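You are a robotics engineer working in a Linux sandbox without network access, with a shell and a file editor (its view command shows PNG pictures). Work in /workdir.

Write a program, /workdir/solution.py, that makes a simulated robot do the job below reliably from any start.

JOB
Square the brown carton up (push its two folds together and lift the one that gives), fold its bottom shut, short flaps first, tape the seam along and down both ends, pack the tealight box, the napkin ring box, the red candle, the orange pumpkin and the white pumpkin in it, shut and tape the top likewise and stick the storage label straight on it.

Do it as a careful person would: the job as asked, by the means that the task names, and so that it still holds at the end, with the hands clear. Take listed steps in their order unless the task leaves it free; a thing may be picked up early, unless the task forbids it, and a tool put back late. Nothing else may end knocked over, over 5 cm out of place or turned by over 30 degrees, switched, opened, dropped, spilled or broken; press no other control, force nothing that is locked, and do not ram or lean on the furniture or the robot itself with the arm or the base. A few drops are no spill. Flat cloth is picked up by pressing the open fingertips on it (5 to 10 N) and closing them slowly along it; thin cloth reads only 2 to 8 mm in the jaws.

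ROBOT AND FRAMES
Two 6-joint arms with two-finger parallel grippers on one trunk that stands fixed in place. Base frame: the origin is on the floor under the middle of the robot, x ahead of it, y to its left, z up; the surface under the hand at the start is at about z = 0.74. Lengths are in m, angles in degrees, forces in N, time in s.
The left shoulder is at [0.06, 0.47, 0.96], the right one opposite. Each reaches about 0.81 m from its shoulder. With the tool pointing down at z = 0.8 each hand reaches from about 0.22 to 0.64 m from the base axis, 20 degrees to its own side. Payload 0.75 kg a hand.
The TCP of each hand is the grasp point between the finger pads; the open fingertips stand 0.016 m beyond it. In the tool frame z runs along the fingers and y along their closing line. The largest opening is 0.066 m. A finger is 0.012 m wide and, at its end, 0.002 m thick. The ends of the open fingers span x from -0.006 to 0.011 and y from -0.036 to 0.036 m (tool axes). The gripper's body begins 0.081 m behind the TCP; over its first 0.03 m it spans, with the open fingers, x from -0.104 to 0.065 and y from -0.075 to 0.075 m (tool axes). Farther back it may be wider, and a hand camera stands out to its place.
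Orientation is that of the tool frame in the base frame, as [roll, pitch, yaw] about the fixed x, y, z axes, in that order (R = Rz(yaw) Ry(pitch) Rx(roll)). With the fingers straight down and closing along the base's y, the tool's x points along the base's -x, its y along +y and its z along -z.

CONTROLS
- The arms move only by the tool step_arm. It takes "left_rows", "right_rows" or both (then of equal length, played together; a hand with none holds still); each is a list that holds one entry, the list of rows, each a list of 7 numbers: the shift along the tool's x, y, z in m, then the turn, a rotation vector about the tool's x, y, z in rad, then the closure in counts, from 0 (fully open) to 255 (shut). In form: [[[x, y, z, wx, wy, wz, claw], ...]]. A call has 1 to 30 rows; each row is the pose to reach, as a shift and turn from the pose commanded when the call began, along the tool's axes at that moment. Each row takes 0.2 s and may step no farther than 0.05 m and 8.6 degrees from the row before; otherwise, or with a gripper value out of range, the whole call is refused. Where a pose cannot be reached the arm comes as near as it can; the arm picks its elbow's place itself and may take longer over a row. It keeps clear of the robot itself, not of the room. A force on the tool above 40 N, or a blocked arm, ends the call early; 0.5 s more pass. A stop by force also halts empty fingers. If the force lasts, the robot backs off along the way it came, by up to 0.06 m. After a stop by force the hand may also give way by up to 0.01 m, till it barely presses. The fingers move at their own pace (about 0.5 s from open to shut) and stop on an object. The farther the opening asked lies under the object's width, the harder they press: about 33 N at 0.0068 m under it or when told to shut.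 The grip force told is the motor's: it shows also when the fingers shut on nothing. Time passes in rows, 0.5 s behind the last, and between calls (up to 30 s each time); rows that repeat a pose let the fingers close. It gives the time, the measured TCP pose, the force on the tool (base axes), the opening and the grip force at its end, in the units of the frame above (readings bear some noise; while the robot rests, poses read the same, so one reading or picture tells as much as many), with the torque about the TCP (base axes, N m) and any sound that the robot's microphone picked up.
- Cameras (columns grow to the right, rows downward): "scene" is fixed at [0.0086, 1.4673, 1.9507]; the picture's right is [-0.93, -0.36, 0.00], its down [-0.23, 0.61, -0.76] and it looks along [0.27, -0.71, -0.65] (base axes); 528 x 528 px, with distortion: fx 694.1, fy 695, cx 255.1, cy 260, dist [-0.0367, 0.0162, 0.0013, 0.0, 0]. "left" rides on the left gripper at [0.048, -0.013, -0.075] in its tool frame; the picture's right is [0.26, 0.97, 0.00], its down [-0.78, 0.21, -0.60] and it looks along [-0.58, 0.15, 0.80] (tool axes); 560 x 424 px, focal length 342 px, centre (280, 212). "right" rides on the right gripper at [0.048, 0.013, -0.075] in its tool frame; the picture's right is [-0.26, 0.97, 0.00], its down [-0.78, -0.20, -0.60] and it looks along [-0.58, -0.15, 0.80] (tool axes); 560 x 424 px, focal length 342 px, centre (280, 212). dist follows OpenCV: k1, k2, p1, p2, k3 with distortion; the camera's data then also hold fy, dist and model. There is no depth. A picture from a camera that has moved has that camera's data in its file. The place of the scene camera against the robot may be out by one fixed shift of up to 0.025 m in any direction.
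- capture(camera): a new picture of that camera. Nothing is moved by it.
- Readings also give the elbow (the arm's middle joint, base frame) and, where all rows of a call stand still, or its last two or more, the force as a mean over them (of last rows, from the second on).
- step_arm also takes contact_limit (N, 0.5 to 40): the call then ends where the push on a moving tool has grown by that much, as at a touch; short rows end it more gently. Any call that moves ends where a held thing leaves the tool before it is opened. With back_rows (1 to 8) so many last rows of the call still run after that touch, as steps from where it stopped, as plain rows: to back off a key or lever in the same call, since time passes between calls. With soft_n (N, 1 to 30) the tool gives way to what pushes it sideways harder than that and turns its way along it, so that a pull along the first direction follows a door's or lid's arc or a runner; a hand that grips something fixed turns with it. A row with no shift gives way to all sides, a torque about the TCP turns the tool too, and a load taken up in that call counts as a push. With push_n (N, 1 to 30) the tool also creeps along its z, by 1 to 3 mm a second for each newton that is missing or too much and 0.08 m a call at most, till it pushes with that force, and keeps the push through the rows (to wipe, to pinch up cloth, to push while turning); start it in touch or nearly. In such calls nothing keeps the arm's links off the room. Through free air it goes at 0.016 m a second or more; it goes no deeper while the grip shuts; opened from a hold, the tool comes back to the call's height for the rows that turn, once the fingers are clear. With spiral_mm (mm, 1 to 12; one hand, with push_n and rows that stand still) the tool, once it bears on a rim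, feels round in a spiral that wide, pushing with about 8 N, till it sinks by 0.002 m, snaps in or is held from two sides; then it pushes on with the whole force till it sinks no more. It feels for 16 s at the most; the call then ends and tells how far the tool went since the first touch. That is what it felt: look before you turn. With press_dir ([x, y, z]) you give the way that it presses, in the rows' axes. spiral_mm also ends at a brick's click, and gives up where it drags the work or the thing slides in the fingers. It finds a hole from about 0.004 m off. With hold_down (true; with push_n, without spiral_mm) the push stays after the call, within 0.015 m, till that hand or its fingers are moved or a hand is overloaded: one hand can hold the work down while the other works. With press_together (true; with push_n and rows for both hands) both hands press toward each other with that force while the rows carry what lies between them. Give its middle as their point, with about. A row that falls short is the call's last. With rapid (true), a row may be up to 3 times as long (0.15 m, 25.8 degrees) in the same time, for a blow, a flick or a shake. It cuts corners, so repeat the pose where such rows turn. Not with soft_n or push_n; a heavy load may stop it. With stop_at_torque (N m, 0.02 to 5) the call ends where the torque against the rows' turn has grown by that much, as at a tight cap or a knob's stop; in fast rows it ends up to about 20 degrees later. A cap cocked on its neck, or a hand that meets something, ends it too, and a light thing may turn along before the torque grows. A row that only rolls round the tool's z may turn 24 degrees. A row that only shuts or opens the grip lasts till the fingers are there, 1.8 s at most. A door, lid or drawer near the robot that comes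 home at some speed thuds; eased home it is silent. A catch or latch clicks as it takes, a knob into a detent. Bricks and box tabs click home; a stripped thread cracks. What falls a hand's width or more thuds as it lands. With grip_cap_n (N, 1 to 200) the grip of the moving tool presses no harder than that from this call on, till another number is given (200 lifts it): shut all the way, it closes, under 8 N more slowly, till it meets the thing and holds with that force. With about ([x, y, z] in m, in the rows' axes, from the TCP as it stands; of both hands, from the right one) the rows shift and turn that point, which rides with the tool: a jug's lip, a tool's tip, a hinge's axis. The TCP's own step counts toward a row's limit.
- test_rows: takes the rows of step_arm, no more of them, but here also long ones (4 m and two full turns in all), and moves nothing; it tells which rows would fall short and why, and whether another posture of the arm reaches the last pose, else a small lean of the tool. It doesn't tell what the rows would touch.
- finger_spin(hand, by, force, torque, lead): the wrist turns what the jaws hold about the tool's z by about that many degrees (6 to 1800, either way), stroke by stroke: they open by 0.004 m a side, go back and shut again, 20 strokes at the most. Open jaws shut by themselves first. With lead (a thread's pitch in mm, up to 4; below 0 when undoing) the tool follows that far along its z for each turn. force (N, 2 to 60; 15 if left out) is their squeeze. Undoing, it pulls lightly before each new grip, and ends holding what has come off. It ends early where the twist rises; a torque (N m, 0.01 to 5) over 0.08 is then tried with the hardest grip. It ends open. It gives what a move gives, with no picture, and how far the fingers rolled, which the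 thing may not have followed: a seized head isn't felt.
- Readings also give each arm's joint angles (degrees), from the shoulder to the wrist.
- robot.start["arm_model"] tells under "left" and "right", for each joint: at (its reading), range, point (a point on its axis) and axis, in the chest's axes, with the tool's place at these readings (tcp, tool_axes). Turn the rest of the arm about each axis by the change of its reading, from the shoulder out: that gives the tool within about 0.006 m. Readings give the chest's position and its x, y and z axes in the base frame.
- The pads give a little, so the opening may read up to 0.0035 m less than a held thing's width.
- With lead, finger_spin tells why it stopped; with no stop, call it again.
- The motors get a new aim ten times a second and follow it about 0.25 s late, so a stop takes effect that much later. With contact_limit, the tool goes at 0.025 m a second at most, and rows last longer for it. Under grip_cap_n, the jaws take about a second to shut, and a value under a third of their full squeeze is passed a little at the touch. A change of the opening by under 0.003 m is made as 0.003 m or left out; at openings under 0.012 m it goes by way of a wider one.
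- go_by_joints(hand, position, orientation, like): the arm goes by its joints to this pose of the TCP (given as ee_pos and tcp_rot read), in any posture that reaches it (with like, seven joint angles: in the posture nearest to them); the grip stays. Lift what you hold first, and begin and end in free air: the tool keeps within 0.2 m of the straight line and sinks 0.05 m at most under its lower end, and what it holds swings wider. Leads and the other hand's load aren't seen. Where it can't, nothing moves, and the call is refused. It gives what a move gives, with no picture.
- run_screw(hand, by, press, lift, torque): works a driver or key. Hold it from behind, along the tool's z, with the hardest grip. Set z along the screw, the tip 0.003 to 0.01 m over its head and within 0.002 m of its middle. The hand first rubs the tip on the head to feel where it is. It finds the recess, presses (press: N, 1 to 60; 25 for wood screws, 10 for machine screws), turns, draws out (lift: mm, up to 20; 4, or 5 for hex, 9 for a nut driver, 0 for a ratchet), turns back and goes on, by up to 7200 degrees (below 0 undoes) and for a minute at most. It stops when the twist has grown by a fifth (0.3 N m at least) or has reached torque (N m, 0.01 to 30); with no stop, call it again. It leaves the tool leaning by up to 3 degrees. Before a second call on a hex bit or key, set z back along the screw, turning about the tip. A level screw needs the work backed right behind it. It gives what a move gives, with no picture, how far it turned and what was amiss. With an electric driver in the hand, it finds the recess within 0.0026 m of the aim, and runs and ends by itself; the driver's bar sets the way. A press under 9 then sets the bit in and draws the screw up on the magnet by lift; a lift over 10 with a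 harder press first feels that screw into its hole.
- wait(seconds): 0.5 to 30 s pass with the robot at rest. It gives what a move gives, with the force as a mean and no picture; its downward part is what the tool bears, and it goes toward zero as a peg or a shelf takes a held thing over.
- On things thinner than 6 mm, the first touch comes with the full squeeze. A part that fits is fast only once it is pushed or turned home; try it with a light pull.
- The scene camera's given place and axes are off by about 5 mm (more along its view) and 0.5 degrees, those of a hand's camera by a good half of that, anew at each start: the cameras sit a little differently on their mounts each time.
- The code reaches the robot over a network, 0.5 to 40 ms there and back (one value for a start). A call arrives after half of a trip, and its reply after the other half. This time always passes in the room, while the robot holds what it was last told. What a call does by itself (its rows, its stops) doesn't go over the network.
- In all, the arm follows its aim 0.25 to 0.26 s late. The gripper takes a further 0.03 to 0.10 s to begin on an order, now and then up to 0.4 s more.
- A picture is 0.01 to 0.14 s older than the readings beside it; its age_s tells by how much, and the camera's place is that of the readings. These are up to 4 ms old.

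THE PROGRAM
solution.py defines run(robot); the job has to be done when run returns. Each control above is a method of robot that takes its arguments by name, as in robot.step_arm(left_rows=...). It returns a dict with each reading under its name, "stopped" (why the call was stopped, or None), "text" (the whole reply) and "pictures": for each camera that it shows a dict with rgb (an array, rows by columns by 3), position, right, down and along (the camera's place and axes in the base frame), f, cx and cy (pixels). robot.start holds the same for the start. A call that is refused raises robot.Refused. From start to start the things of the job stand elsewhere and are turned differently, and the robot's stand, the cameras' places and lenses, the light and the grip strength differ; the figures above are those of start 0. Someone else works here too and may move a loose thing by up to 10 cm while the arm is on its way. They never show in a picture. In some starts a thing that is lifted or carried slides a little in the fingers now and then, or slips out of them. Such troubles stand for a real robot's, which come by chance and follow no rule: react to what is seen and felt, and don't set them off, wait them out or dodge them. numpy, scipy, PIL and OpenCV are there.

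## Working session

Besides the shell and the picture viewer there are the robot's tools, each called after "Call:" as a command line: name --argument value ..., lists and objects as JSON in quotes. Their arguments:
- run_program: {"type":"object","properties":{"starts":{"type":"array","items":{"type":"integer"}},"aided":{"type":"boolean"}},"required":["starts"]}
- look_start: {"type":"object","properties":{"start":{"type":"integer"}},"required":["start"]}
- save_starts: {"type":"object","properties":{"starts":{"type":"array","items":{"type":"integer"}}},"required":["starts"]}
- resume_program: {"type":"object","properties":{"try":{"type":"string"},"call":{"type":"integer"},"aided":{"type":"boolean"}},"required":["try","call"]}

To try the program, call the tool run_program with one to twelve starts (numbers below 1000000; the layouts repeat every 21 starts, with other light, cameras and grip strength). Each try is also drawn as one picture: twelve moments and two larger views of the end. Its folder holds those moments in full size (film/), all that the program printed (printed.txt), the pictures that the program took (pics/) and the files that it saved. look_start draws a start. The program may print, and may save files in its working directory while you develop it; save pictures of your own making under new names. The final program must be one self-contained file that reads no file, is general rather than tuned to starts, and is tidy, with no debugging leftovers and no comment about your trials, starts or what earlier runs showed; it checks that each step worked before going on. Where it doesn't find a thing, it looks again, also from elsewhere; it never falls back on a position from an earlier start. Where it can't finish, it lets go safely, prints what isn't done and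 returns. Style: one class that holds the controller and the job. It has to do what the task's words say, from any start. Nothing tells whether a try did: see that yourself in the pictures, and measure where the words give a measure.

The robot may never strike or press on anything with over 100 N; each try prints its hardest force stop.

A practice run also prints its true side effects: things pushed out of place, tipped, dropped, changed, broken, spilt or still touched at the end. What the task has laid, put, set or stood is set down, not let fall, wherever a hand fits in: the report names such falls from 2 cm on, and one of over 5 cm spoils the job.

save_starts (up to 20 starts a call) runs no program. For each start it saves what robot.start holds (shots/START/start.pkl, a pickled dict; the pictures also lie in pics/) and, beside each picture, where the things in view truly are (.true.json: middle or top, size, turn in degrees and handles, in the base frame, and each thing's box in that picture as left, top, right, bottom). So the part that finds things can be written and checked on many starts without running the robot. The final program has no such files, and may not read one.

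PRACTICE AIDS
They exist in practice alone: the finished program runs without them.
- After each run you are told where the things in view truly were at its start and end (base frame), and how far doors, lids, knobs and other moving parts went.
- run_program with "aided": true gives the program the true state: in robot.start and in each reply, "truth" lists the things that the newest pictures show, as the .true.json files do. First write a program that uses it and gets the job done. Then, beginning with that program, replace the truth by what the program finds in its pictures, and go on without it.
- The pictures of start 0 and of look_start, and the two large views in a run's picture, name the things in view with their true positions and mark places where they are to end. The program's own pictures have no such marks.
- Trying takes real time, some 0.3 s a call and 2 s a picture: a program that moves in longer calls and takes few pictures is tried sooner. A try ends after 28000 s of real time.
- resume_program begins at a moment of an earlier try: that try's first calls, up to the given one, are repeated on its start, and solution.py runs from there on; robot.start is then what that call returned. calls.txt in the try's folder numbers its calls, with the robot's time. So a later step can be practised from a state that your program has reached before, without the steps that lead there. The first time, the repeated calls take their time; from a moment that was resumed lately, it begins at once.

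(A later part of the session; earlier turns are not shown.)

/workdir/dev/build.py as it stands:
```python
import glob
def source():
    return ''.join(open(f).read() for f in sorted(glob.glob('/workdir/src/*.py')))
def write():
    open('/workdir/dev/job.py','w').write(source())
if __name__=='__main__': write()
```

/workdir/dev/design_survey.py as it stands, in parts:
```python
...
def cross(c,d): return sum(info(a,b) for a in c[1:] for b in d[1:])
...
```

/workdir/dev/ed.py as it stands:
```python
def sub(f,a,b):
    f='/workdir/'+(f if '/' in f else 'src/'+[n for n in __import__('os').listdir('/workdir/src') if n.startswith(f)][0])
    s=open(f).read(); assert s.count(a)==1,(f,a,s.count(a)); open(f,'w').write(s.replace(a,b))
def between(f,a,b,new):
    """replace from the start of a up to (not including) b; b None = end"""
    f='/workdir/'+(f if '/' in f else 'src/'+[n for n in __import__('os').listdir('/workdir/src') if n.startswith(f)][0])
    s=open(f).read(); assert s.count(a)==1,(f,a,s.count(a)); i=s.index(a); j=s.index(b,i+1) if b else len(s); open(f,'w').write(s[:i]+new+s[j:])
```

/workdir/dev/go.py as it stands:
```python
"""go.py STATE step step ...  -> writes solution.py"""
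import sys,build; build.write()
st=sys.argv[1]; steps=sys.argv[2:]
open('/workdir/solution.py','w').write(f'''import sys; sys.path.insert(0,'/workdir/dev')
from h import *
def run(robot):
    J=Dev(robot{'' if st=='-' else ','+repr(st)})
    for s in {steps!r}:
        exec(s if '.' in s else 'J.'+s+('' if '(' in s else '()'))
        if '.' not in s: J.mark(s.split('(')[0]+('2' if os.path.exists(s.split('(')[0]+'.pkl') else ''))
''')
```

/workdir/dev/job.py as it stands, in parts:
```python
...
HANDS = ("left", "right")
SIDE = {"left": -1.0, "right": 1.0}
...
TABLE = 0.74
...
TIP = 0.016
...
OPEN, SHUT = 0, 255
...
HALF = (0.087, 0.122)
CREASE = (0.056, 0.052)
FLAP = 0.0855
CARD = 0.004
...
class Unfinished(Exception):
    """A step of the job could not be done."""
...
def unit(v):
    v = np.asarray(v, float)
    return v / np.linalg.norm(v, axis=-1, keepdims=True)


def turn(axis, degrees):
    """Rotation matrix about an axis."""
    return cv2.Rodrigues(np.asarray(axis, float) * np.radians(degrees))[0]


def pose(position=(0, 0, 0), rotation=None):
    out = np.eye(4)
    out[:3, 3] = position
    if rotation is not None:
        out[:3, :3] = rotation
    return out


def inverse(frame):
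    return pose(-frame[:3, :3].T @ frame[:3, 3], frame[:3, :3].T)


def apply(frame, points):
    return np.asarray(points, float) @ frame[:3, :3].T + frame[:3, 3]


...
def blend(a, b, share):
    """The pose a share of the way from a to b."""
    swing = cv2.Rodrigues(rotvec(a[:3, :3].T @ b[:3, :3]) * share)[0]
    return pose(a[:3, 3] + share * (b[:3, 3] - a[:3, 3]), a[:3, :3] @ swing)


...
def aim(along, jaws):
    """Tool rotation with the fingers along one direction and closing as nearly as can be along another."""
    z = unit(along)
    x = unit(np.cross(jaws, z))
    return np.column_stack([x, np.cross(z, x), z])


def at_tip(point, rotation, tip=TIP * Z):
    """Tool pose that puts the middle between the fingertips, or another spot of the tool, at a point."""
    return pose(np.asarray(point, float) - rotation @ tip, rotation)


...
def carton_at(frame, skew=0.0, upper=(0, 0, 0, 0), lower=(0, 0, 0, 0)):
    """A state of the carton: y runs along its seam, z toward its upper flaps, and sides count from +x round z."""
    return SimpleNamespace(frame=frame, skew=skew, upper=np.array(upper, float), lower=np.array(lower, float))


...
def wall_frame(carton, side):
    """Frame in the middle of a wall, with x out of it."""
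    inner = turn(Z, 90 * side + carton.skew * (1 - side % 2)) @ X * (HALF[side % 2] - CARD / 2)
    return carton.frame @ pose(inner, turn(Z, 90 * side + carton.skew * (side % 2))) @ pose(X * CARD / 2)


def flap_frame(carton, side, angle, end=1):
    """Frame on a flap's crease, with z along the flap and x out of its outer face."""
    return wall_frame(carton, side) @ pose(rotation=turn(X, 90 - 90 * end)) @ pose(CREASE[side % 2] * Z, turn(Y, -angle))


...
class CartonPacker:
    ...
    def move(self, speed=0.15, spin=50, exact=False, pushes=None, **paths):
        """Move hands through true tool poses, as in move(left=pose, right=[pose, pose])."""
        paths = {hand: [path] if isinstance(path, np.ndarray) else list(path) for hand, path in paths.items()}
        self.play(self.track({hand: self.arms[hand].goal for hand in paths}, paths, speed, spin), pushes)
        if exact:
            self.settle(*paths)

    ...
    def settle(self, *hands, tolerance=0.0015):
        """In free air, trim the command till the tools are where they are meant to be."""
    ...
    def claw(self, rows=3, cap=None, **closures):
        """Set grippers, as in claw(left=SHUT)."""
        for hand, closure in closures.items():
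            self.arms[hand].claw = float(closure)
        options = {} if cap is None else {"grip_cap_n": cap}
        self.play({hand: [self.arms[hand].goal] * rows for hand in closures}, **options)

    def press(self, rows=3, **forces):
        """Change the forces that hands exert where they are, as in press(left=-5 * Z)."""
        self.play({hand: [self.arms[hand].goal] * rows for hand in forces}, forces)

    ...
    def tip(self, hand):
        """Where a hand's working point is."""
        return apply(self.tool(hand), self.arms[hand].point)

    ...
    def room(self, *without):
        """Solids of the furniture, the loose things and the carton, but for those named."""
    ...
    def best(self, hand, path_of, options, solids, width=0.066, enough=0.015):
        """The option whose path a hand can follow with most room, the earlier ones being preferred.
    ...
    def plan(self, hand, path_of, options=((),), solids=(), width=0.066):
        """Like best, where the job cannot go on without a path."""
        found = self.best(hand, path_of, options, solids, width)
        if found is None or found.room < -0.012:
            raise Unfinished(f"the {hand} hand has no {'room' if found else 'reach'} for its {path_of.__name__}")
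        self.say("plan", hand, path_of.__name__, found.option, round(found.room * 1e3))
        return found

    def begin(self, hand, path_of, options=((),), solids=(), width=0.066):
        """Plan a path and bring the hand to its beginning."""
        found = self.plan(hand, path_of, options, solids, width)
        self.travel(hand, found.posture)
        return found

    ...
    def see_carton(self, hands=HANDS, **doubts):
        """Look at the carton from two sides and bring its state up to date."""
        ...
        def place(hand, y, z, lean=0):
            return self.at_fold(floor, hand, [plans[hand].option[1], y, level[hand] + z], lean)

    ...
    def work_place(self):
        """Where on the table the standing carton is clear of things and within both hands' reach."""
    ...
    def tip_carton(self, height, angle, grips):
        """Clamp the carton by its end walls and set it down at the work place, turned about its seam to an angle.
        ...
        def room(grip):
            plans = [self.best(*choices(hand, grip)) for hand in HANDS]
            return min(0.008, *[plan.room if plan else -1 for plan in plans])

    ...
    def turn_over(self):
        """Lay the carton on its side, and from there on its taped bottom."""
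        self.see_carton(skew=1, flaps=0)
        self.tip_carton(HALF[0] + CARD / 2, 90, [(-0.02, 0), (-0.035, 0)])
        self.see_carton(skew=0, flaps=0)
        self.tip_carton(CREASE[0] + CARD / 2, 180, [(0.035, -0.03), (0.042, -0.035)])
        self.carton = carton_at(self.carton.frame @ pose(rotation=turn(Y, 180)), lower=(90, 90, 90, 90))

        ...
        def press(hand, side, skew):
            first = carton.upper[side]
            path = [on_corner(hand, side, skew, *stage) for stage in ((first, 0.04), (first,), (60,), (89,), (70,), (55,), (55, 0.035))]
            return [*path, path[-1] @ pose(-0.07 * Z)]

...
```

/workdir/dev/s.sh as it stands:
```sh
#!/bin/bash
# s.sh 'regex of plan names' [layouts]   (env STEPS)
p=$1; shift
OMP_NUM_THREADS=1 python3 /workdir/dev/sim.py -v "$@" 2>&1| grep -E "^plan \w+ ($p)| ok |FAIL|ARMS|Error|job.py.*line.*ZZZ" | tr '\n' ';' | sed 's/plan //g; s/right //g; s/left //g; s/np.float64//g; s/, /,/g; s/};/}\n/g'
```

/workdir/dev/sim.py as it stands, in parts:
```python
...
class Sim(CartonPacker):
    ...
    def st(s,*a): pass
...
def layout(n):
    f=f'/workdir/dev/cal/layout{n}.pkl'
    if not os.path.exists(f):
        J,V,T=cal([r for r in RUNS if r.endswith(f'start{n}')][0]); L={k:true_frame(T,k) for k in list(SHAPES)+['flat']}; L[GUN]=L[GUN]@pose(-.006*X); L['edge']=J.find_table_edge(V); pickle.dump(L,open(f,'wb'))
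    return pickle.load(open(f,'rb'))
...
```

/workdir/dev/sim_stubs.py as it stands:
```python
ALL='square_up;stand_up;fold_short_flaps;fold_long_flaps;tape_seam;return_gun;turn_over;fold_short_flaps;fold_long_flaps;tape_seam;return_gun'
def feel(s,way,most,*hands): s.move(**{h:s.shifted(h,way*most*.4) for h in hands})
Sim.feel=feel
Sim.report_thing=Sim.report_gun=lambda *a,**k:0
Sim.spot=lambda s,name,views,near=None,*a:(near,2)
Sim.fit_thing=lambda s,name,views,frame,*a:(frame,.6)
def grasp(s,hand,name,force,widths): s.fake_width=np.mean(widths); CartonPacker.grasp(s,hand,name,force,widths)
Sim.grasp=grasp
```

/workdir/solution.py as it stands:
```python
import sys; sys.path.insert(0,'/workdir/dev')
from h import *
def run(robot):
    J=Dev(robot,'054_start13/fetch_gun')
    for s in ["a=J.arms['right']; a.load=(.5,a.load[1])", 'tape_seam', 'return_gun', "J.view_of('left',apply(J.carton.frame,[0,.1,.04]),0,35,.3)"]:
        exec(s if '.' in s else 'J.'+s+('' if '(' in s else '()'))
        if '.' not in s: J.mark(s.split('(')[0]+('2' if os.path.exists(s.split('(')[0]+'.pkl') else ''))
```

```bash
cd /workdir && cat dev/h.py; cat src/30_see.py
```

```text
import sys, os, pickle, time
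sys.path.insert(0,'/workdir/dev')
from job import *
np.set_printoptions(precision=4,suppress=True,linewidth=200)
DRY=[]
class Proxy:
    def __init__(s,r): s.r=r; s.n=0; s.start=r.start; s.Refused=r.Refused; s.T={}; s.fresh=set(); s.up(r.start)
    def up(s,x):
        s.fresh=set()
        for t in x.get('truth',[]) or []:
            n=t['name'].replace('brown carton ',''); s.T[n]=t; s.fresh.add(n)
    def __getattr__(s,k):
        f=getattr(s.r,k)
        def g(**a):
            x=f(**a); s.n+=1; s.up(x)
            extra=[l for l in x['text'].split('\n') if not l.startswith(('time:','left_','right_','chest','taken','stops so far','stopped in','heard: rip')) and 'joints allow' not in l]
            if x.get('stopped') or extra: print(f'[{s.n}] !! {k}',x.get('stopped'),extra)
            return x
        return g
class Dev(CartonPacker):
    def __init__(self,robot,state=None):
        if state is None: super().__init__(Proxy(robot))
        else:
            d=pickle.load(open(state if state[0]=='/' else '/workdir/runs/'+state+'.pkl','rb')); n=d.pop('_n'); T=d.pop('_T')
            self.__dict__.update(d); self.robot=Proxy(robot); self.robot.n=n; self.robot.T={**T,**self.robot.T}; self.heard=''
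            fresh=CartonPacker(robot) if 'left_joint angles' in robot.start else None
            for h in HANDS:
                for k,v in fresh.arms[h].__dict__.items(): self.arms[h].__dict__.setdefault(k,v)
            for k,v in fresh.__dict__.items(): self.__dict__.setdefault(k,v)
            if 'time' in robot.start: print('resumed',n,self.reply['time'],robot.start['time'])
        os.makedirs('v',exist_ok=True)
    def say(self,*a): print(f'[{self.robot.n} {self.reply["time"]:.0f}s]',*[round(float(x),4) if isinstance(x,(float,np.floating)) else x for x in a],flush=True)
    def note(self,reply):
        super().note(reply)
        with open('log.pk','ab') as f: pickle.dump({h:(self.robot.n,reply['time'],a.sent,a.read,a.goal,a.push,np.array(reply[h+'_force']),np.array(reply[h+'_moment']),a.width) for h,a in self.arms.items()},f)
        return reply
    def mark(self,name):
        self.note(self.robot.wait(seconds=0.5))
        d={k:v for k,v in self.__dict__.items() if k!='robot'}; d['_n']=self.robot.n; d['_T']=self.robot.T
        pickle.dump(d,open(name+'.pkl','wb')); self.say('MARK',name)
    def look(self,hand,tag=''):
        v=super().look(hand); v.truth={k:self.robot.T[k] for k in self.robot.fresh}; v.tools={h:self.tool(h) for h in HANDS}; v.n=self.robot.n
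        pickle.dump(v,open(f'v/{self.robot.n:04d}_{hand}{tag}.pkl','wb')); cv2.imwrite(f'v/{self.robot.n:04d}_{hand}{tag}.jpg',v.rgb[...,::-1])
        return v
    def report_carton(self,c,q,views):
        T=self.robot.T; e=''
        if 'left wall' in T and 'right wall' in T:
            B=true_box(self,0); e='err %s y%.1f'%(((c.frame-B)[:3,3]*1e3).round(),(np.degrees(np.arctan2(-c.frame[0,1],c.frame[1,1])-np.arctan2(B[1,0],B[0,0]))+90)%180-90)
        self.say('carton q%.2f'%q,e,'skew %.1f'%c.skew,c.upper.round()); self.st('',''); pickle.dump((self.carton,c,[v.n for v in views]),open(f'v/{self.robot.n:04d}.fit','wb'))
        for v in views: cv2.imwrite(f'v/{v.n:04d}_fit.jpg',draw(v,carton_solids(c)))
    def report_thing(self,name,frame,match,q):
        t=self.robot.T.get({GUN:'red tape gun',LABEL:'storage label'}.get(name,name)); e=''
        if t: e=((frame[:3,3]-np.array(t['handles'][0] if name==GUN else t['centre']))*1e3).round(),'y%.0f'%((np.degrees(np.arctan2(frame[1,0],frame[0,0]))-t['yaw']+45)%90-45)
        self.say('see',name,'m%.2f q%.2f'%(match,q),*e)
    def report_gun(self,frame=None,q=0,views=(),tag=''):
        arm=self.arms['right']; G=self.tool('right')@arm.grip; g=self.robot.T.get('red tape gun'); B=self.carton.frame
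        if frame is not None:
            D=inverse(G)@frame; self.say('gun fit q%.2f'%q,(D[:3,3]*1e3).round(),np.degrees(rotvec(D[:3,:3])).round(1)); G=frame
            for v in views:
                im=np.ascontiguousarray(v.rgb[...,::-1]); im[~v.clear]//=2
                for _,p in SHAPES[GUN]+[(0,lathe([(.012,-.025),(.012,.025)],ROLLER[:2]))]: cv2.polylines(im,[cv2.convexHull(project(v,apply(G,p))[0].round().astype(np.int32))],True,(255,255,0))
                cv2.imwrite(f'v/{v.n:04d}_fit.jpg',im)
        e=''
        if g:
            hd=np.array(g['handles'][0]); d=G[:3,:3].T@(np.array(g['centre'])-hd); T=self.robot.T
            sw=np.cross(unit([.0934,.017,0]),unit(d)); ro=hd+G[:3,:3]@cv2.Rodrigues(sw)[0]@[.237,-.032,0]
            e='true',(apply(inverse(true_box(self,0)),ro)*1e3).round().astype(int),'sw',np.degrees(sw[1:]).round().astype(int)
        self.say(tag,(apply(inverse(B)@G,ROLLER)*1e3).round().astype(int),*e,'w%.1f F%d q2 %.1f'%(arm.width*1e3,np.linalg.norm(arm.force),np.degrees(arm.asked-arm.read)[1]),self.heard.replace('heard: ',''))
    def snap(self,tag=''):
        p=self.robot.capture(camera='scene')['pictures']['scene']; cv2.imwrite(f'v/{self.robot.n:04d}_scene{tag}.jpg',p['rgb'][...,::-1])
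    def st(self,tag='',hands='lr'):
        T=self.robot.T; F=self.robot.fresh
        a=' '.join(''.join(w[0] for w in n.split())+f'={T[n]["now"]:.1f}' for n in sorted(F) if 'now' in T[n] and abs(T[n]['now'])>0.6 and n!='back wall' and not(n=='left wall' and 'right wall' in F))
        c=T['brown carton'] if 'brown carton' in F else None
        self.say(tag,a,'C(%d %d %d y%d t%d)'%(*np.round(np.array(c['centre'])*1e3),c['yaw'],c['tilt']) if c else '',*['|%s e%d,%d,%d F%.1f,%.1f,%.0f w%.1f'%(h[0],*np.round((self.tool(h)-self.goal(h))[:3,3]*1e3),*self.felt(h),self.arms[h].width*1e3) for h in HANDS if h[0] in hands])

def readlog(run):
    out=[]
    with open(f'/workdir/runs/{run}/log.pk','rb') as f:
        while True:
            try: out.append(pickle.load(f))
            except EOFError: return out
def true_box(J,off=(-0.001,0.005,0)):
    T=J.robot.T; l,r=np.array(T['left wall']['centre']),np.array(T['right wall']['centre']); d=l-r
    return pose((l+r)/2+off,turn(Z,np.degrees(np.arctan2(-d[0],d[1]))))

def draw(v,solids):
    im=np.ascontiguousarray(v.rgb[...,::-1]); im[~v.clear]//=2
    P=np.vstack([apply(f,corners(-h,h)) for f,h in solids]); l,t=along_lines(P,np.vstack([BLOCK_EDGES+k for k in range(0,len(P),8)]),.006)
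    S=P[l[:,0]]*(1-t)+P[l[:,1]]*t
    for c,r in project(v,S[~hidden(v.frame[:3,3],S,solids)])[0].round().astype(int):
        if 0<=c<560 and 0<=r<424: im[r,c]=(255,255,0)
    return im

    # ---------------------------------------------------------------- finding things

    @staticmethod
    def top_view(views, frame, half, step, layer=None):
        """What the views show on a frame's xy plane, averaged: rows along y, columns along x.

        It is their log colour, or else a layer, such as how much each pixel is of a kind of colour.
        """
        xs, ys = np.meshgrid(np.arange(-half[0], half[0] + step / 2, step), np.arange(-half[1], half[1] + step / 2, step))
        points = apply(frame, np.stack([xs, ys, np.zeros_like(xs)], -1))
        total, weights = 0, 1e-9
        for view in views:
            pixels, depth = project(view, points)
            pixels = np.clip(pixels, -9, 2000).astype(np.float32)
            inside = np.minimum(cv2.distanceTransform(np.pad(view.clear, 1).astype(np.uint8), cv2.DIST_L2, 3), 30)
            rays = points - view.frame[:3, 3]
            sharpness = np.abs(rays @ frame[:3, 2]) / np.linalg.norm(rays, axis=-1) ** 2
            weight = (cv2.remap(inside[1:-1, 1:-1], pixels, None, cv2.INTER_LINEAR) * (depth > 0) * sharpness ** 4)[..., None]
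            values = (layer(view) if layer else np.log(view.rgb + 6.0)).astype(np.float32)
            total = total + weight * np.atleast_3d(cv2.remap(values, pixels, None, cv2.INTER_LINEAR, borderMode=cv2.BORDER_REPLICATE))
            weights = weights + weight
        return (total / weights).astype(np.float32), points

    def balance_colours(self, views):
        """Note how each camera renders the table, against which all colours are judged."""
        for hand, arm in self.arms.items():
            above = self.top_view([view for view in views if view.hand == hand], pose([0.5, 0, TABLE]), (0.2, 0.5), 0.004)[0]
            arm.wood = np.median(above[above[..., 0] > 1], axis=0)

    def tint(self, view, *colours):
        """How surely each pixel has one of these colours."""
        if view.tints is None:
            red, green, blue = np.moveaxis(np.log(cv2.GaussianBlur(view.rgb + 6.0, (0, 0), 0.7)) - self.arms[view.hand].wood, -1, 0)
            fits = {}
            for name, samples in COLOURS.items():
                distance = [(red - green - r) ** 2 + (blue - green - b) ** 2 + (green - np.clip(green, dark, light)) ** 2
                            for r, b, dark, light in samples]
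                fits[name] = np.exp(-np.min(distance, axis=0) / 0.015) + 1e-30
            total = sum(fits.values())
            view.tints = {name: (fit / total).astype(np.float32) for name, fit in fits.items()}
        return sum(view.tints[colour] for colour in colours)

    def spot(self, name, views, near=None, within=0.13):
        """Roughly where a thing lies: where the view from above best matches its coloured parts."""
        parts = SHAPES[name]
        level = TABLE + REST_HEIGHT[name]
        frame, half = (pose([0.52, 0, level]), (0.4, 0.68)) if near is None else (pose([*near[:2, 3], level]), (within + 0.2,) * 2)
        step, size = 0.003, int(max(np.abs(points).max() for _, points in parts) / 0.003) + 16
        layers = {}
        for colours in {colours for colours, _ in parts}:
            layers[colours], places = self.top_view(views, frame, half, step, lambda view: self.tint(view, *colours))
        allowed = places[..., 0] > self.table_edge - 0.03
        for other, place in self.things.items():
            if other != name:
                middle = apply(place, SHAPES[other][-1][1].mean(0))
                allowed &= np.linalg.norm((places - middle)[..., :2], axis=-1) > (0.03 if other in ITEMS else 0.08)
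        if name in ITEMS:
            allowed &= np.linalg.norm(places - SHOULDER["left"], axis=-1) < 0.86
        if near is not None:
            allowed &= np.linalg.norm(places - frame[:3, 3], axis=-1) < within
        best = (-np.inf, None)
        for yaw in [0] if name in ROUND else range(-90, 90, 5):
            score = 0
            for colours, layer in layers.items():
                shape = np.zeros((2 * size + 1,) * 2, np.float32)
                for points in [points for wanted, points in parts if wanted == colours]:
                    outline = (points @ turn(Z, -yaw))[:, :2] / step + size
                    cv2.fillConvexPoly(shape, cv2.convexHull(np.round(outline).astype(np.int32)), 1)
                rim = cv2.dilate(shape, np.ones((17, 17))) - cv2.dilate(shape, np.ones((3, 3)))
                score = score + cv2.filter2D(layer, -1, shape / shape.sum() - (1 + (colours == ("white",))) * rim / rim.sum())
            score = np.where(allowed, score, -1)
            if score.max() > best[0]:
                best = (score.max(), pose(places[np.unravel_index(score.argmax(), score.shape)], turn(Z, yaw)))
        return best[1], best[0]

    def edge_profiles(self, view, pixels, normals, colours):
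        """How clearly an edge crosses each of the short lines that run through pixels along their normals."""
        lines = (pixels[:, None] + np.arange(-SEARCH, SEARCH + 1)[:, None] * normals[:, None]).astype(np.float32)

        def read(layer, aside=0):
            shift = (aside * normals[:, None, ::-1] * [1, -1]).astype(np.float32)
            return cv2.remap(layer.astype(np.float32), lines + shift, None, cv2.INTER_LINEAR)

        picture = np.log(cv2.GaussianBlur(view.rgb + 15.0, (0, 0), 0.8))
        slopes = np.array([np.gradient(read(picture, aside), axis=1) for aside in (-4, -2, 0, 2, 4)])
        slope = np.linalg.norm(slopes.mean(0), axis=-1)
        strength = np.tanh(np.maximum(slope - np.linalg.norm(slopes.std(0), axis=-1) - 0.006, 0) / 0.04)
        strength *= slope >= ndimage.maximum_filter1d(slope, 3)
        if colours:
            tint = read(self.tint(view, *colours))
            strength *= 0.3 + 0.7 * np.clip(np.roll(tint, 3, axis=1) - np.roll(tint, -3, axis=1), 0, 1)
        return strength, read(cv2.erode(np.pad(view.clear[1:-1, 1:-1], 1).astype(np.uint8), np.ones((9, 9)))) > 0.99

    def fit_edges(self, views, vertices, outlines, spread):
        """Values, expected within their spread of zero, that lay a model's edges on the edges in the views.

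        vertices(values) gives the model's points, outlines(view, values) its edges in a view.
        Also tells what share of the edges was found.
        """
        free = np.diag(spread)[np.array(spread) > 0]
        x = np.zeros(len(free))
        for scale in (1.0, 0.5, 0.2):
            moved = np.array([vertices((x + step) @ free) for step in np.vstack([0 * x, 0.01 * np.eye(len(x))])])
            found = []
            for view in views:
                for lines, shares, colours in outlines(view, x @ free):
                    start, way = moved[:, lines[:, 0]], moved[:, lines[:, 1]] - moved[:, lines[:, 0]]
                    pixels, depth = project(view, start + shares * way)
                    ahead = project(view, start[0] + (shares + 0.01) * way[0])[0]
                    normals = unit((ahead - pixels[0])[:, ::-1] * [1, -1] + 1e-9)
                    inside = (depth[0] > 0.05) & (np.abs(pixels[0] - view.centre) < view.centre).all(1)
                    if inside.any():
                        found.append((((pixels[1:] - pixels[0]) * normals).sum(-1).T[inside] / 0.01,
                                      *self.edge_profiles(view, pixels[0, inside], normals[inside], colours)))
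            if not found:
                return x @ free, 0.0
            slopes, strength, clear = map(np.vstack, zip(*found))
            rows, mean, scatter = np.arange(len(slopes)), 0 * x, np.eye(len(x)) * scale ** 2
            for blur in np.geomspace(1 + 5 * scale, 1.2, 9):
                reach = np.arange(-int(2.5 * blur), int(2.5 * blur) + 1)
                nearby = np.max([np.roll(strength, k, axis=1) * np.exp(-0.5 * (k / blur) ** 2) for k in reach], axis=0)
                nearby = np.where(clear, nearby, 0.3)
                nearby[:, [0, -1]] = 0
                trials = self.dice.multivariate_normal(mean, scatter, 700)
                at = np.clip(np.round(trials @ slopes.T).astype(int) + SEARCH, 0, 2 * SEARCH)
                best = np.argsort(((x + trials) ** 2).sum(1) * 0.002 - nearby[rows, at].mean(1))[:30]
                mean, scatter = trials[best].mean(0), 1.3 * np.cov(trials[best].T) + 0.05 * scatter
            x = x + mean
        seen = clear[rows, at[best[0]]]
        return x @ free, nearby[rows, at[best[0]]][seen].sum() / (seen.sum() + 5)

    def fit_thing(self, name, views, frame, spread=(0.006, 0.006, 0.0015, 0, 0, 0.08)):
        """Shift and turn a thing's frame till its outline fits the views; also tell how well it does."""
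        def placed(values):
            return frame @ small_motion(values[:3], values[3:] * (name not in ROUND))

        def vertices(values):
            return apply(placed(values), np.vstack([points for _, points in SHAPES[name]]))

        def outlines(view, values):
            first, points = 0, vertices(values)
            for colours, part in SHAPES[name]:
                pixels = project(view, points[first:first + len(part)])[0].astype(np.float32)
                ring = first + cv2.convexHull(pixels, returnPoints=False)[:, 0]
                first += len(part)
                yield *along_lines(points, np.column_stack([ring, np.roll(ring, -1)]), 0.004), colours

        values, quality = self.fit_edges(views, vertices, outlines, spread)
        return placed(values), quality

    def fit_carton(self, views, carton, shift=0.012, yaw=4, skew=3, flaps=5):
        """Adjust a state of the carton to the views, by about these amounts; also tell how well it fits."""
        def changed(values):
            frame = pose(carton.frame[:3, 3] + values[:3], turn(Z, values[3]) @ carton.frame[:3, :3])
            return carton_at(frame, carton.skew + values[4], carton.upper + values[5:], carton.lower)

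        def vertices(values):
            return np.vstack([apply(frame, corners(-half, half)) for frame, half in carton_solids(changed(values))])

        def outlines(view, values):
            points = vertices(values)
            lines, shares = along_lines(points, np.vstack([BLOCK_EDGES + k for k in range(0, len(points), 8)]), 0.012)
            spots = points[lines[:, 0]] * (1 - shares) + points[lines[:, 1]] * shares
            shown = ~hidden(view.frame[:3, 3], spots, carton_solids(changed(values)))
            yield lines[shown], shares[shown], None

        values, quality = self.fit_edges(views, vertices, outlines, [shift, shift, 0.002, yaw, skew, *np.ones(4) * flaps])
        return changed(values), quality

    def find_table_edge(self, views):
        """The x at which the table begins."""
        wood, places = self.top_view(views, pose([0.28, 0, TABLE]), (0.14, 0.55), 0.003, lambda view: self.tint(view, "wood"))
        share = wood[..., 0].mean(0)
        return places[0, np.cumsum(share - 0.55).argmin(), 0]

    def spot_flat_carton(self, views):
        """Roughly the frame of the flat carton's lower long wall, by its outline and the slots between its flaps."""
        picture, places = self.top_view(views, pose([0.45, 0.0, TABLE + 0.012]), (0.38, 0.56), 0.002)
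        picture = cv2.GaussianBlur(picture, (0, 0), 0.8)
        slopes = np.stack([cv2.Sobel(picture, -1, 1, 0), cv2.Sobel(picture, -1, 0, 1)], -1)
        xs, ys = np.meshgrid(*[np.arange(-0.29, 0.291, 0.002)] * 2)
        best = (-np.inf, None)
        for yaw in range(-40, 41):
            axes = turn(Z, yaw)[:2, :2]
            x, y = np.moveaxis(np.stack([xs, ys], -1) @ axes, -1, 0)
            x, y = np.abs(x), y - 0.085
            ends = (np.abs(x - 0.14) < 0.004) & (np.abs(y + 0.085) < 0.205)
            folds = (x < 0.14) & ((np.abs(np.abs(y + 0.085) - 0.205) < 0.004) | (np.abs(y + 0.05) < 0.006) & (x > 0.055))
            score = sum(cv2.filter2D(np.tanh(np.linalg.norm(slopes @ axis, axis=-1) / 0.4), -1, lines.astype(float))
                        for axis, lines in zip(axes.T, (ends, folds)))
            if score.max() > best[0]:
                place = places[np.unravel_index(score.argmax(), score.shape)]
                best = (score.max(), pose([*place[:2], TABLE], turn(Z, yaw)) @ pose([0, 0.085, 0]))
        return best[1]
```

```bash
cd /workdir/dev && python3 - <<'E'
from ed import *
sub('40','[(0.035, -0.03), (0.042, -0.035)]','[(-0.02, -0.03), (-0.035, -0.036)]')
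import build; build.write()
E
time STEPS='square_up;stand_up;fold_short_flaps;fold_long_flaps;carton.upper.fill(90);turn_over' ./s.sh clamp
```

```text
clamp ('left',(0.02,0),9,-60) 22;clamp ('right',(0.02,0),9,15) 34;clamp ('left',(-0.02,0),9,-15) 22;clamp ('right',(-0.02,0),9,30) 28;clamp ('left',(-0.02,-0.03),-5,-75) -8;clamp ('right',(-0.02,-0.03),9,75) 24;5 ok t=261 calls=123 cpu=10 {'wp': '0.39,-0.04,30','clamp': -8}
clamp ('left',(0.02,0),9,-90) 22;clamp ('right',(0.02,0),9,60) 24;clamp ('left',(-0.035,0),9,-15) 21;clamp ('right',(-0.035,0),9,75) 13;clamp ('left',(-0.02,-0.03),-5,-75) -6;0 FAIL turn_over: the hand has no room for its clamp t=228 calls=104 cpu=8 {'wp': '0.40,-0.02,30','clamp': -6}
clamp ('left',(0.02,0),9,-90) 35;clamp ('right',(0.02,0),-5,-60) 20;clamp ('left',(-0.035,0),9,-15) 17;clamp ('right',(-0.035,0),-5,-60) 17;2 FAIL turn_over: the hand has no room for its clamp t=240 calls=114 cpu=10 {'wp': '0.41,-0.04,35'}
clamp ('left',(0.02,0),9,-90) 18;clamp ('right',(0.02,0),9,0) 27;clamp ('left',(-0.02,0),9,-15) 19;clamp ('right',(-0.02,0),9,60) 17;4 FAIL turn_over: the hand has no room for its clamp t=215 calls=102 cpu=8 {'wp': '0.38,-0.02,30'}
clamp ('left',(0.02,0),9,-45) 18;clamp ('right',(0.02,0),9,60) 13;clamp ('left',(-0.02,0),9,0) 16;clamp ('right',(-0.02,0),9,60) 49;clamp ('left',(-0.02,-0.03),-5,-75) -6;clamp ('right',(-0.02,-0.03),9,90) 16;7 ok t=265 calls=125 cpu=11 {'wp': '0.40,-0.02,30','clamp': -6}
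clamp ('left',(0.02,0),9,-45) 22;clamp ('right',(0.02,0),9,-30) 23;clamp ('left',(-0.035,0),9,-15) 6;clamp ('right',(-0.035,0),9,-15) 20;8 FAIL turn_over: the hand has no room for its clamp t=228 calls=111 cpu=11 {'slide': -1,'wp': '0.35,-0.06,30'}
clamp ('left',(0.02,0),9,-45) 15;clamp ('right',(0.02,0),9,60) 36;clamp ('left',(-0.02,0),9,-45) 12;clamp ('right',(-0.02,0),9,60) 48;clamp ('left',(-0.02,-0.03),-5,-75) -11;clamp ('right',(-0.02,-0.03),9,90) 15;9 ok t=248 calls=115 cpu=9 {'wp': '0.40,-0.02,30','clamp': -11}
clamp ('left',(0.02,0),9,-90) 35;clamp ('right',(0.02,0),9,0) 27;clamp ('left',(-0.02,0),9,-15) 19;clamp ('right',(-0.02,0),9,60) 15;13 FAIL turn_over: the hand has no room for its clamp t=217 calls=103 cpu=8 {'wp': '0.38,-0.02,30'}
clamp ('left',(0.02,0),9,-90) 22;clamp ('right',(0.02,0),9,60) 18;clamp ('left',(-0.035,0),9,-90) -9;clamp ('right',(-0.035,0),9,75) 12;16 FAIL turn_over: the hand has no room for its clamp t=223 calls=103 cpu=10 {'wp': '0.35,0.06,35','clamp': -9}
clamp ('left',(0.02,0),9,-60) 16;clamp ('right',(0.02,0),9,60) 36;clamp ('left',(-0.02,0),9,15) 10;clamp ('right',(-0.02,0),9,75) 22;clamp ('left',(-0.02,-0.03),-5,-75) -8;clamp ('right',(-0.02,-0.03),9,90) 11;18 ok t=249 calls=115 cpu=9 {'wp': '0.39,-0.03,30','clamp': -8}
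clamp ('left',(0.035,0),9,-90) 45;clamp ('right',(0.035,0),9,60) 19;clamp ('left',(-0.02,0),9,-15) 22;clamp ('right',(-0.02,0),9,60) 13;20 FAIL turn_over: the hand has no room for its clamp t=231 calls=105 cpu=8 {'wp': '0.39,-0.02,30'}
real	0m56.178s
user	1m43.024s
sys	0m0.167s
```

```bash
cd /workdir/dev; cat > x_turn.py <<'E'
from sim import *
import io,contextlib
def go(n):
    J=Sim(layout(n)); J.say=lambda *a:0
    wp=J.work_place(); s=f'{n} '
    for sg in (1,-1):
      J.carton=carton_at(wp@pose(.089*Z,turn(Y,90*sg)),0,(90,)*4)
      start,end=J.carton.frame,wp@pose(.058*Z,turn(Y,180*sg))
      lifted, over = [pose((TABLE + 0.15 - frame[2, 3]) * Z) @ frame for frame in (start, end)]
      frames = [start, lifted, blend(lifted, over, 0.5), over, pose(-0.001 * Z) @ end]
      def clamp(hand, grip, lean, roll):
            wall = inverse(start) @ wall_frame(J.carton, 2 + int(SIDE[hand]))
            out = wall[:3, 0]
            jaws = turn(out, roll) @ unit(np.cross(out, end[2, :3]))
            touch = at_tip(apply(wall, [CARD / 2, SIDE[hand] * grip[0], grip[1]]), turn(jaws, lean) @ aim(-out, jaws))
            return [start @ touch @ pose(-0.025 * Z), *[frame @ touch for frame in frames], end @ touch @ pose(-0.025 * Z)]
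      for h in HANDS:
        r=[]
        for roll in range(-180,180,30):
            p=J.best(h,clamp,[(h,(-.03*sg,-.038),l,roll) for l in (9,-5)],J.room('carton'),.02)
            r.append('%3d'%(p.room*1e3) if p else '  .')
        s+=f'\n  {sg:2d} {h[0]} '+' '.join(r)
    return s
if __name__=='__main__':
    from multiprocessing import Pool
    print('       '+' '.join('%3d'%r for r in range(-180,180,30)))
    for r in Pool(2).imap(go,[5,0,2,8,13,16,20]): print(r)
E
OMP_NUM_THREADS=1 python3 x_turn.py
```

```text
       -180 -150 -120 -90 -60 -30   0  30  60  90 120 150
5 
   1 l -45   .   .   . -13 -27 -21 -16 -10   3  -2 -30
   1 r -10 -11  16   5   .   .  26  -6   . -22 -18   .
  -1 l   . -11 -28 -26 -14 -17 -12  -2 -18 -22   .   .
  -1 r -45   .   .   1   4   0  12  14   .   2  -6   .
0 
   1 l -45 -41   .   .  -3 -18 -21 -11  -8   6   0 -22
   1 r   .   .   .   .   .   .   . -19   . -23   .   .
  -1 l   . -11 -18 -16  -4 -11  -9   7 -18 -22 -18   .
  -1 r   .   .   .   . -22 -23 -19   .   . -19 -23   .
2 
   1 l   .   .   . -27 -10 -25 -21 -17 -11   3 -18 -34
   1 r   .   .   .   .   .   .   .   .   .   .   .   .
  -1 l -45 -16 -24 -23 -20 -22 -13  -2 -18   .   .   .
  -1 r   .   .   .   .   .   .   .   .   .   .   .   .
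8 
   1 l   .   .   . -60 -53 -53 -31 -26 -22 -17 -10 -41
   1 r -10 -11  -9  -1   .  25  25  -8 -18 -15  -6 -11
  -1 l -55 -46 -55 -44 -41 -35 -23 -19 -19   .   .   .
  -1 r -10 -11  -2   0 -22 -19  19   .   2   0 -22 -41
13 
   1 l -45   .   .   . -23 -32 -21 -18 -12   0   0 -41
   1 r -10 -11  -5  -5 -12   . -11 -22   . -22 -21   .
  -1 l   . -16 -37 -36 -24 -26 -16  -1 -18 -22 -18   .
  -1 r -45 -41 -14  -1 -18 -17 -20 -19   .  -5 -23 -41
16 
   1 l   .   .   . -72   .   . -31 -37 -28   .   .   .
   1 r   .   .   .   .   .   .   . -21 -23   .   .   .
  -1 l   .   .   .   . -50 -39 -27   . -35 -50   .   .
  -1 r   .   .   .   .   .   .   .   .   .   . -23 -41
20 
   1 l -45 -41   .   . -13 -27 -20 -16 -10   3 -12 -30
   1 r   . -11 -15 -11   .   . -11 -14   . -23   .   .
  -1 l   . -11 -28 -26 -14 -17 -12  -2 -18 -22 -18   .
  -1 r -45   .   . -18 -21 -24 -19 -23   . -18 -23   .
```

```bash
cd /workdir/dev && python3 - <<'E'
from ed import *
between('40','    def tip_carton(self','    def fold_short_flaps','''    def tip_carton(self, place):
        """Clamp the carton by its end walls and set it down in a pose, which is given from the work place.

        The fingertips meet the walls nearly end on, for only their pads grip card.
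        """
        start, end = self.carton.frame, self.work_place() @ place
        lifted, over = [pose((TABLE + 0.195 - frame[2, 3]) * Z) @ frame for frame in (start, end)]
        frames = [start, lifted, blend(lifted, over, 0.5), over, pose(0.012 * Z) @ end, pose(-0.001 * Z) @ end]

        def clamp(hand, aside, lean, roll):
            wall = inverse(start) @ wall_frame(self.carton, 2 + int(SIDE[hand]))
            out = wall[:3, 0]
            jaws = turn(out, roll) @ unit(np.cross(out, start[2, :3]))
            touch = at_tip(apply(wall, [CARD / 2, SIDE[hand] * aside, 0]), turn(jaws, lean) @ aim(-out, jaws))
            return [start @ touch @ pose(-0.025 * Z), *[frame @ touch for frame in frames], end @ touch @ pose(-0.025 * Z)]

        def choices(hand, aside):
            return hand, clamp, list(itertools.product([hand], [aside], (9, -5), range(-90, 91, 15))), self.room("carton")

        def room(aside):
            plans = [self.best(*choices(hand, aside)) for hand in HANDS]
            return min(0.008, *[plan.room if plan else -1 for plan in plans])

        def squeeze(frame, force):
            return {hand: SIDE[hand] * force * frame[:3, 1] for hand in HANDS}

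        aside, paths = max((0.02, 0.035, 0.05), key=room), {}
        for hand in HANDS:
            self.arms[hand].point, self.arms[hand].claw = TIP * Z, OPEN
            paths[hand] = self.begin(*choices(hand, aside)).path
        self.settle(*HANDS)
        self.move(0.04, **{hand: paths[hand][1] for hand in HANDS})
        self.press(**squeeze(start, 5.5))
        for stage, frame in enumerate(frames[1:], 2):
            self.st("carry")
            if abs(np.linalg.norm(self.tip("left") - self.tip("right")) - 2 * HALF[1] - CARD) > 0.015:
                raise Unfinished("the carton is not between the hands")
            self.move(0.06, 30, pushes=squeeze(frame, 5.5), **{hand: paths[hand][stage] for hand in HANDS})
        self.carton.frame = end
        self.press(**squeeze(end, 0))
        self.move(0.05, **{hand: paths[hand][-1] for hand in HANDS})
        self.st("down")

    def stand_up(self):
        """Stand the lying carton at the work place with its bottom up."""
        self.tip_carton(pose((CREASE[0] + FLAP) * Z))

    def lay_down(self):
        """Lay the carton on its side again."""
        self.see_carton(skew=1, flaps=0)
        self.tip_carton(pose([-0.035, 0, HALF[0] + CARD / 2], turn(Y, -90)))

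    def set_upright(self):
        """Take the lying carton by its uppermost flap and set it on its taped bottom."""
        self.see_carton(skew=0, flaps=0)
        start, end = self.carton.frame, self.work_place() @ pose((CREASE[0] + CARD / 2) * Z, turn(Y, 180))
        flap = inverse(start) @ flap_frame(self.carton, 0, 0, -1)
        over = end @ pose([-0.04, 0, -0.06])
        frames = [start, pose(0.03 * Z) @ blend(start, over, 0.25), over, end @ pose([-0.004, 0, -0.008]), end]

        def pinch(along, slant, jaws):
            grip = flap @ at_tip([0, -along, FLAP - 0.022], turn(X, slant) @ aim(-Z, jaws * X))
            return [start @ grip @ pose(-0.05 * Z), *[frame @ grip for frame in frames], end @ grip @ pose(-0.05 * Z)]

        places = [(0, 30), (0.03, 33), (0.06, 33), (0.1, 45), (0.1, 60)]
        path = self.begin("left", pinch, [(*place, jaws) for place in places for jaws in (-1, 1)], self.room("carton")).path
        self.move(0.06, exact=True, left=path[1])
        self.claw(6, 22, left=SHUT)
        self.st("pinched")
        if self.arms["left"].width < 0.001:
            raise Unfinished("the fingers miss the carton's flap")
        for tool in path[2:-1]:
            self.move(0.06, 30, left=tool)
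            self.st("upright")
        self.settle("left")
        self.carton = carton_at(end @ pose(rotation=turn(Y, 180)), lower=(90, 90, 90, 90))
        self.claw(3, 200, left=OPEN)
        self.move(left=path[-1])

''')
import build; build.write()
E
sed -i 's/turn_over/lay_down;set_upright/' sim_stubs.py; echo "Sim.fake_width=.003" >> sim_stubs.py
time STEPS='square_up;stand_up;carton.upper.fill(90);lay_down;set_upright' ./s.sh 'clamp|pinch'
```

```text
clamp ('left',0.02,9,-60) 22;clamp ('right',0.02,9,15) 34;clamp ('left',0.035,9,90) 16;clamp ('right',0.035,9,-30) 34;pinch (0.03,33,-1) 50;5 ok t=163 calls=75 cpu=10 {'wp': '0.39,-0.04,30'}
clamp ('left',0.02,9,-90) 22;clamp ('right',0.02,9,60) 24;clamp ('left',0.035,9,90) 19;clamp ('right',0.035,9,-30) 8;pinch (0.03,33,-1) 50;0 ok t=139 calls=65 cpu=8 {'wp': '0.40,-0.02,30'}
clamp ('left',0.02,9,-90) 35;clamp ('right',0.02,-5,-60) 20;clamp ('left',0.02,9,90) 2;2 FAIL lay_down: the hand has no reach for its clamp t=104 calls=50 cpu=7 {'wp': '0.41,-0.04,35','clamp': 2}
clamp ('left',0.02,9,-90) 18;clamp ('right',0.02,9,0) 27;clamp ('left',0.035,9,90) 12;clamp ('right',0.035,9,-60) 19;pinch (0,30,-1) 50;4 ok t=134 calls=63 cpu=7 {'wp': '0.38,-0.02,30'}
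clamp ('left',0.02,9,-45) 18;clamp ('right',0.02,9,60) 13;clamp ('left',0.035,9,90) 19;clamp ('right',0.035,9,-30) 43;pinch (0.03,33,-1) 50;7 ok t=155 calls=74 cpu=10 {'wp': '0.40,-0.02,30'}
clamp ('left',0.02,9,-45) 22;clamp ('right',0.02,9,-30) 23;clamp ('left',0.05,9,90) 7;clamp ('right',0.05,9,-90) 42;pinch (0,30,-1) 50;8 ok t=150 calls=72 cpu=9 {'slide': -1,'wp': '0.35,-0.06,30'}
clamp ('left',0.02,9,-45) 15;clamp ('right',0.02,9,60) 36;clamp ('left',0.035,9,90) 19;clamp ('right',0.035,9,-30) 27;pinch (0.03,33,-1) 50;9 ok t=144 calls=66 cpu=8 {'wp': '0.40,-0.02,30'}
clamp ('left',0.02,9,-90) 35;clamp ('right',0.02,9,0) 27;clamp ('left',0.035,9,90) 12;clamp ('right',0.035,9,-60) 22;pinch (0,30,-1) 50;13 ok t=140 calls=64 cpu=8 {'wp': '0.38,-0.02,30'}
clamp ('left',0.02,9,-90) 22;clamp ('right',0.02,9,60) 18;clamp ('left',0.05,9,75) 0;clamp ('right',0.05,9,15) -4;pinch (0,30,-1) 50;16 ok t=139 calls=64 cpu=7 {'wp': '0.35,0.06,35','clamp': -4}
clamp ('left',0.02,9,-60) 16;clamp ('right',0.02,9,60) 36;clamp ('left',0.035,9,90) 16;clamp ('right',0.035,9,-30) 46;pinch (0.03,33,-1) 50;18 ok t=138 calls=64 cpu=6 {'wp': '0.39,-0.03,30'}
clamp ('left',0.035,9,-90) 45;clamp ('right',0.035,9,60) 19;clamp ('left',0.05,9,75) 21;clamp ('right',0.05,9,-15) 6;pinch (0,30,-1) 50;20 ok t=138 calls=65 cpu=7 {'wp': '0.39,-0.02,30'}
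real	0m46.691s
user	1m26.088s
sys	0m0.128s
```

```bash
cd /workdir/dev && python3 - <<'E'
from ed import *
between('40','    def tip_carton(self','        self.settle(*HANDS)\n        self.move(0.04, **{hand: paths[hand][1]','''    def tip_carton(self, ends):
        """Clamp the carton by its end walls and set it down in that one of some poses which leaves the hands most room.

        The fingertips meet the walls nearly end on, for only their pads grip card.
        """
        start = self.carton.frame

        def way(end):
            lifted, over = [pose((TABLE + 0.195 - frame[2, 3]) * Z) @ frame for frame in (start, end)]
            return [start, lifted, blend(lifted, over, 0.5), over, pose(0.012 * Z) @ end, pose(-0.001 * Z) @ end]

        def clamp(hand, end, aside, roll, lean):
            wall = inverse(start) @ wall_frame(self.carton, 2 + int(SIDE[hand]))
            touch = wall @ at_tip([CARD / 2, SIDE[hand] * aside, 0], turn(X, roll) @ turn(Y, lean) @ aim(-X, Y))
            return [start @ touch @ pose(-0.025 * Z), *[frame @ touch for frame in way(end)], end @ touch @ pose(-0.025 * Z)]

        def choices(hand, end, aside):
            return hand, clamp, list(itertools.product([hand], [end], [aside], range(-180, 180, 15), (-9, 5))), self.room("carton")

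        best, paths = (-np.inf,), {}
        for choice in itertools.product(ends, (0.02, 0.035, 0.05)):
            plans = [self.best(*choices(hand, *choice)) for hand in HANDS]
            best = max(best, (min(plan.room if plan else -1 for plan in plans), *choice), key=lambda entry: entry[0])
            if best[0] > 0.008:
                break
        end, frames = best[1], way(best[1])

        def squeeze(frame, force):
            return {hand: SIDE[hand] * force * frame[:3, 1] for hand in HANDS}

        for hand in HANDS:
            self.arms[hand].point, self.arms[hand].claw = TIP * Z, OPEN
            paths[hand] = self.begin(*choices(hand, *best[1:])).path
''')
sub('40','self.tip_carton(pose((CREASE[0] + FLAP) * Z))','self.tip_carton([self.work_place() @ pose((CREASE[0] + FLAP) * Z)])')
sub('40','''        self.tip_carton(pose([-0.035, 0, HALF[0] + CARD / 2], turn(Y, -90)))
''','''        place = self.work_place() @ pose([-0.035, 0, HALF[0] + CARD / 2])
        self.tip_carton([place @ pose(rotation=turn(Z, yaw) @ turn(Y, -90)) for yaw in (0, -15, -30)])
''')
sub('15','''found.option, round''','''[o for o in found.option if np.ndim(o) < 2], round''')
import build; build.write()
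E
python3 - <<'E'
import sys; sys.path.insert(0,'/workdir/dev')
from job import *
# old: jaws axis, lean 9 about jaws
out=X; jaws=Y
print(turn(jaws,9)@aim(-out,jaws))
E
```

```text
[[ 0.15643447  0.         -0.98768834]
 [ 0.          1.          0.        ]
 [ 0.98768834  0.          0.15643447]]
```

```bash
cd /workdir/dev && python3 - <<'E'
from ed import *
sub('40','(-9, 5)','(9, -5)')
import build; build.write()
E
time STEPS='square_up;stand_up;carton.upper.fill(90);lay_down;set_upright' ./s.sh 'clamp|pinch'
```

```text
clamp ['left',0.02,-150,9] 22;clamp ['right',0.02,105,9] 34;clamp ['left',0.02,-60,9] 13;clamp ['right',0.02,-30,-5] 24;pinch [0.03,33,-1] 50;5 ok t=153 calls=73 cpu=10 {'wp': '0.39,-0.04,30'}
clamp ['left',0.02,-180,9] 22;clamp ['right',0.02,-180,9] 16;clamp ['left',0.035,-90,9] 19;clamp ['right',0.035,150,9] 8;pinch [0.03,33,-1] 50;0 ok t=149 calls=67 cpu=8 {'wp': '0.40,-0.02,30'}
clamp ['left',0.02,-180,9] 35;clamp ['right',0.02,-165,9] 19;clamp ['left',0.02,-60,9] 11;clamp ['right',0.02,30,-5] 9;pinch [0,30,-1] 50;2 ok t=158 calls=73 cpu=8 {'wp': '0.41,-0.04,35'}
clamp ['left',0.02,-180,9] 18;clamp ['right',0.02,-180,9] 16;clamp ['left',0.02,-60,9] 11;clamp ['right',0.02,120,9] 12;pinch [0,30,-1] 50;4 ok t=145 calls=66 cpu=9 {'wp': '0.38,-0.02,30'}
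clamp ['left',0.02,-135,9] 18;clamp ['right',0.02,-30,-5] 13;clamp ['left',0.02,-75,9] 15;clamp ['right',0.02,-30,-5] 25;pinch [0.03,33,-1] 50;7 ok t=150 calls=73 cpu=9 {'wp': '0.40,-0.02,30'}
clamp ['left',0.02,-135,9] 22;clamp ['right',0.02,60,9] 23;clamp ['left',0.02,-135,9] 17;clamp ['right',0.02,60,9] 17;pinch [0.1,45,-1] 50;8 ok t=151 calls=72 cpu=13 {'slide': -1,'wp': '0.35,-0.06,30'}
clamp ['left',0.02,-135,9] 15;clamp ['right',0.02,-180,9] 27;clamp ['left',0.02,-75,9] 15;clamp ['right',0.02,-30,-5] 11;pinch [0.03,33,-1] 50;9 ok t=148 calls=67 cpu=7 {'wp': '0.40,-0.02,30'}
clamp ['left',0.02,-180,9] 35;clamp ['right',0.02,-180,9] 13;clamp ['left',0.02,-60,9] 11;clamp ['right',0.02,120,9] 10;pinch [0,30,-1] 50;13 ok t=149 calls=66 cpu=9 {'wp': '0.38,-0.02,30'}
clamp ['left',0.02,-180,9] 22;clamp ['right',0.02,-180,9] 19;clamp ['left',0.05,-165,9] 40;clamp ['right',0.05,75,-5] 11;pinch [0.1,45,-1] 50;16 ok t=142 calls=64 cpu=12 {'wp': '0.35,0.06,35'}
clamp ['left',0.02,-150,9] 16;clamp ['right',0.02,-180,9] 27;clamp ['left',0.02,-60,9] 16;clamp ['right',0.02,-180,9] 20;pinch [0.03,33,-1] 50;18 ok t=145 calls=64 cpu=6 {'wp': '0.39,-0.03,30'}
clamp ['left',0.035,-180,9] 45;clamp ['right',0.035,150,9] 19;clamp ['left',0.035,-180,-5] 34;clamp ['right',0.035,150,9] 15;pinch [0.1,45,-1] 50;20 ok t=135 calls=64 cpu=11 {'wp': '0.39,-0.02,30'}
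real	0m56.464s
user	1m42.418s
sys	0m0.119s
```

```bash
cd /workdir/dev
python3 go.py 065_start13/return_gun lay_down 'J.snap()' set_upright 'J.snap()' 'J.see_carton(skew=1)'
```

```text
(no output)
```

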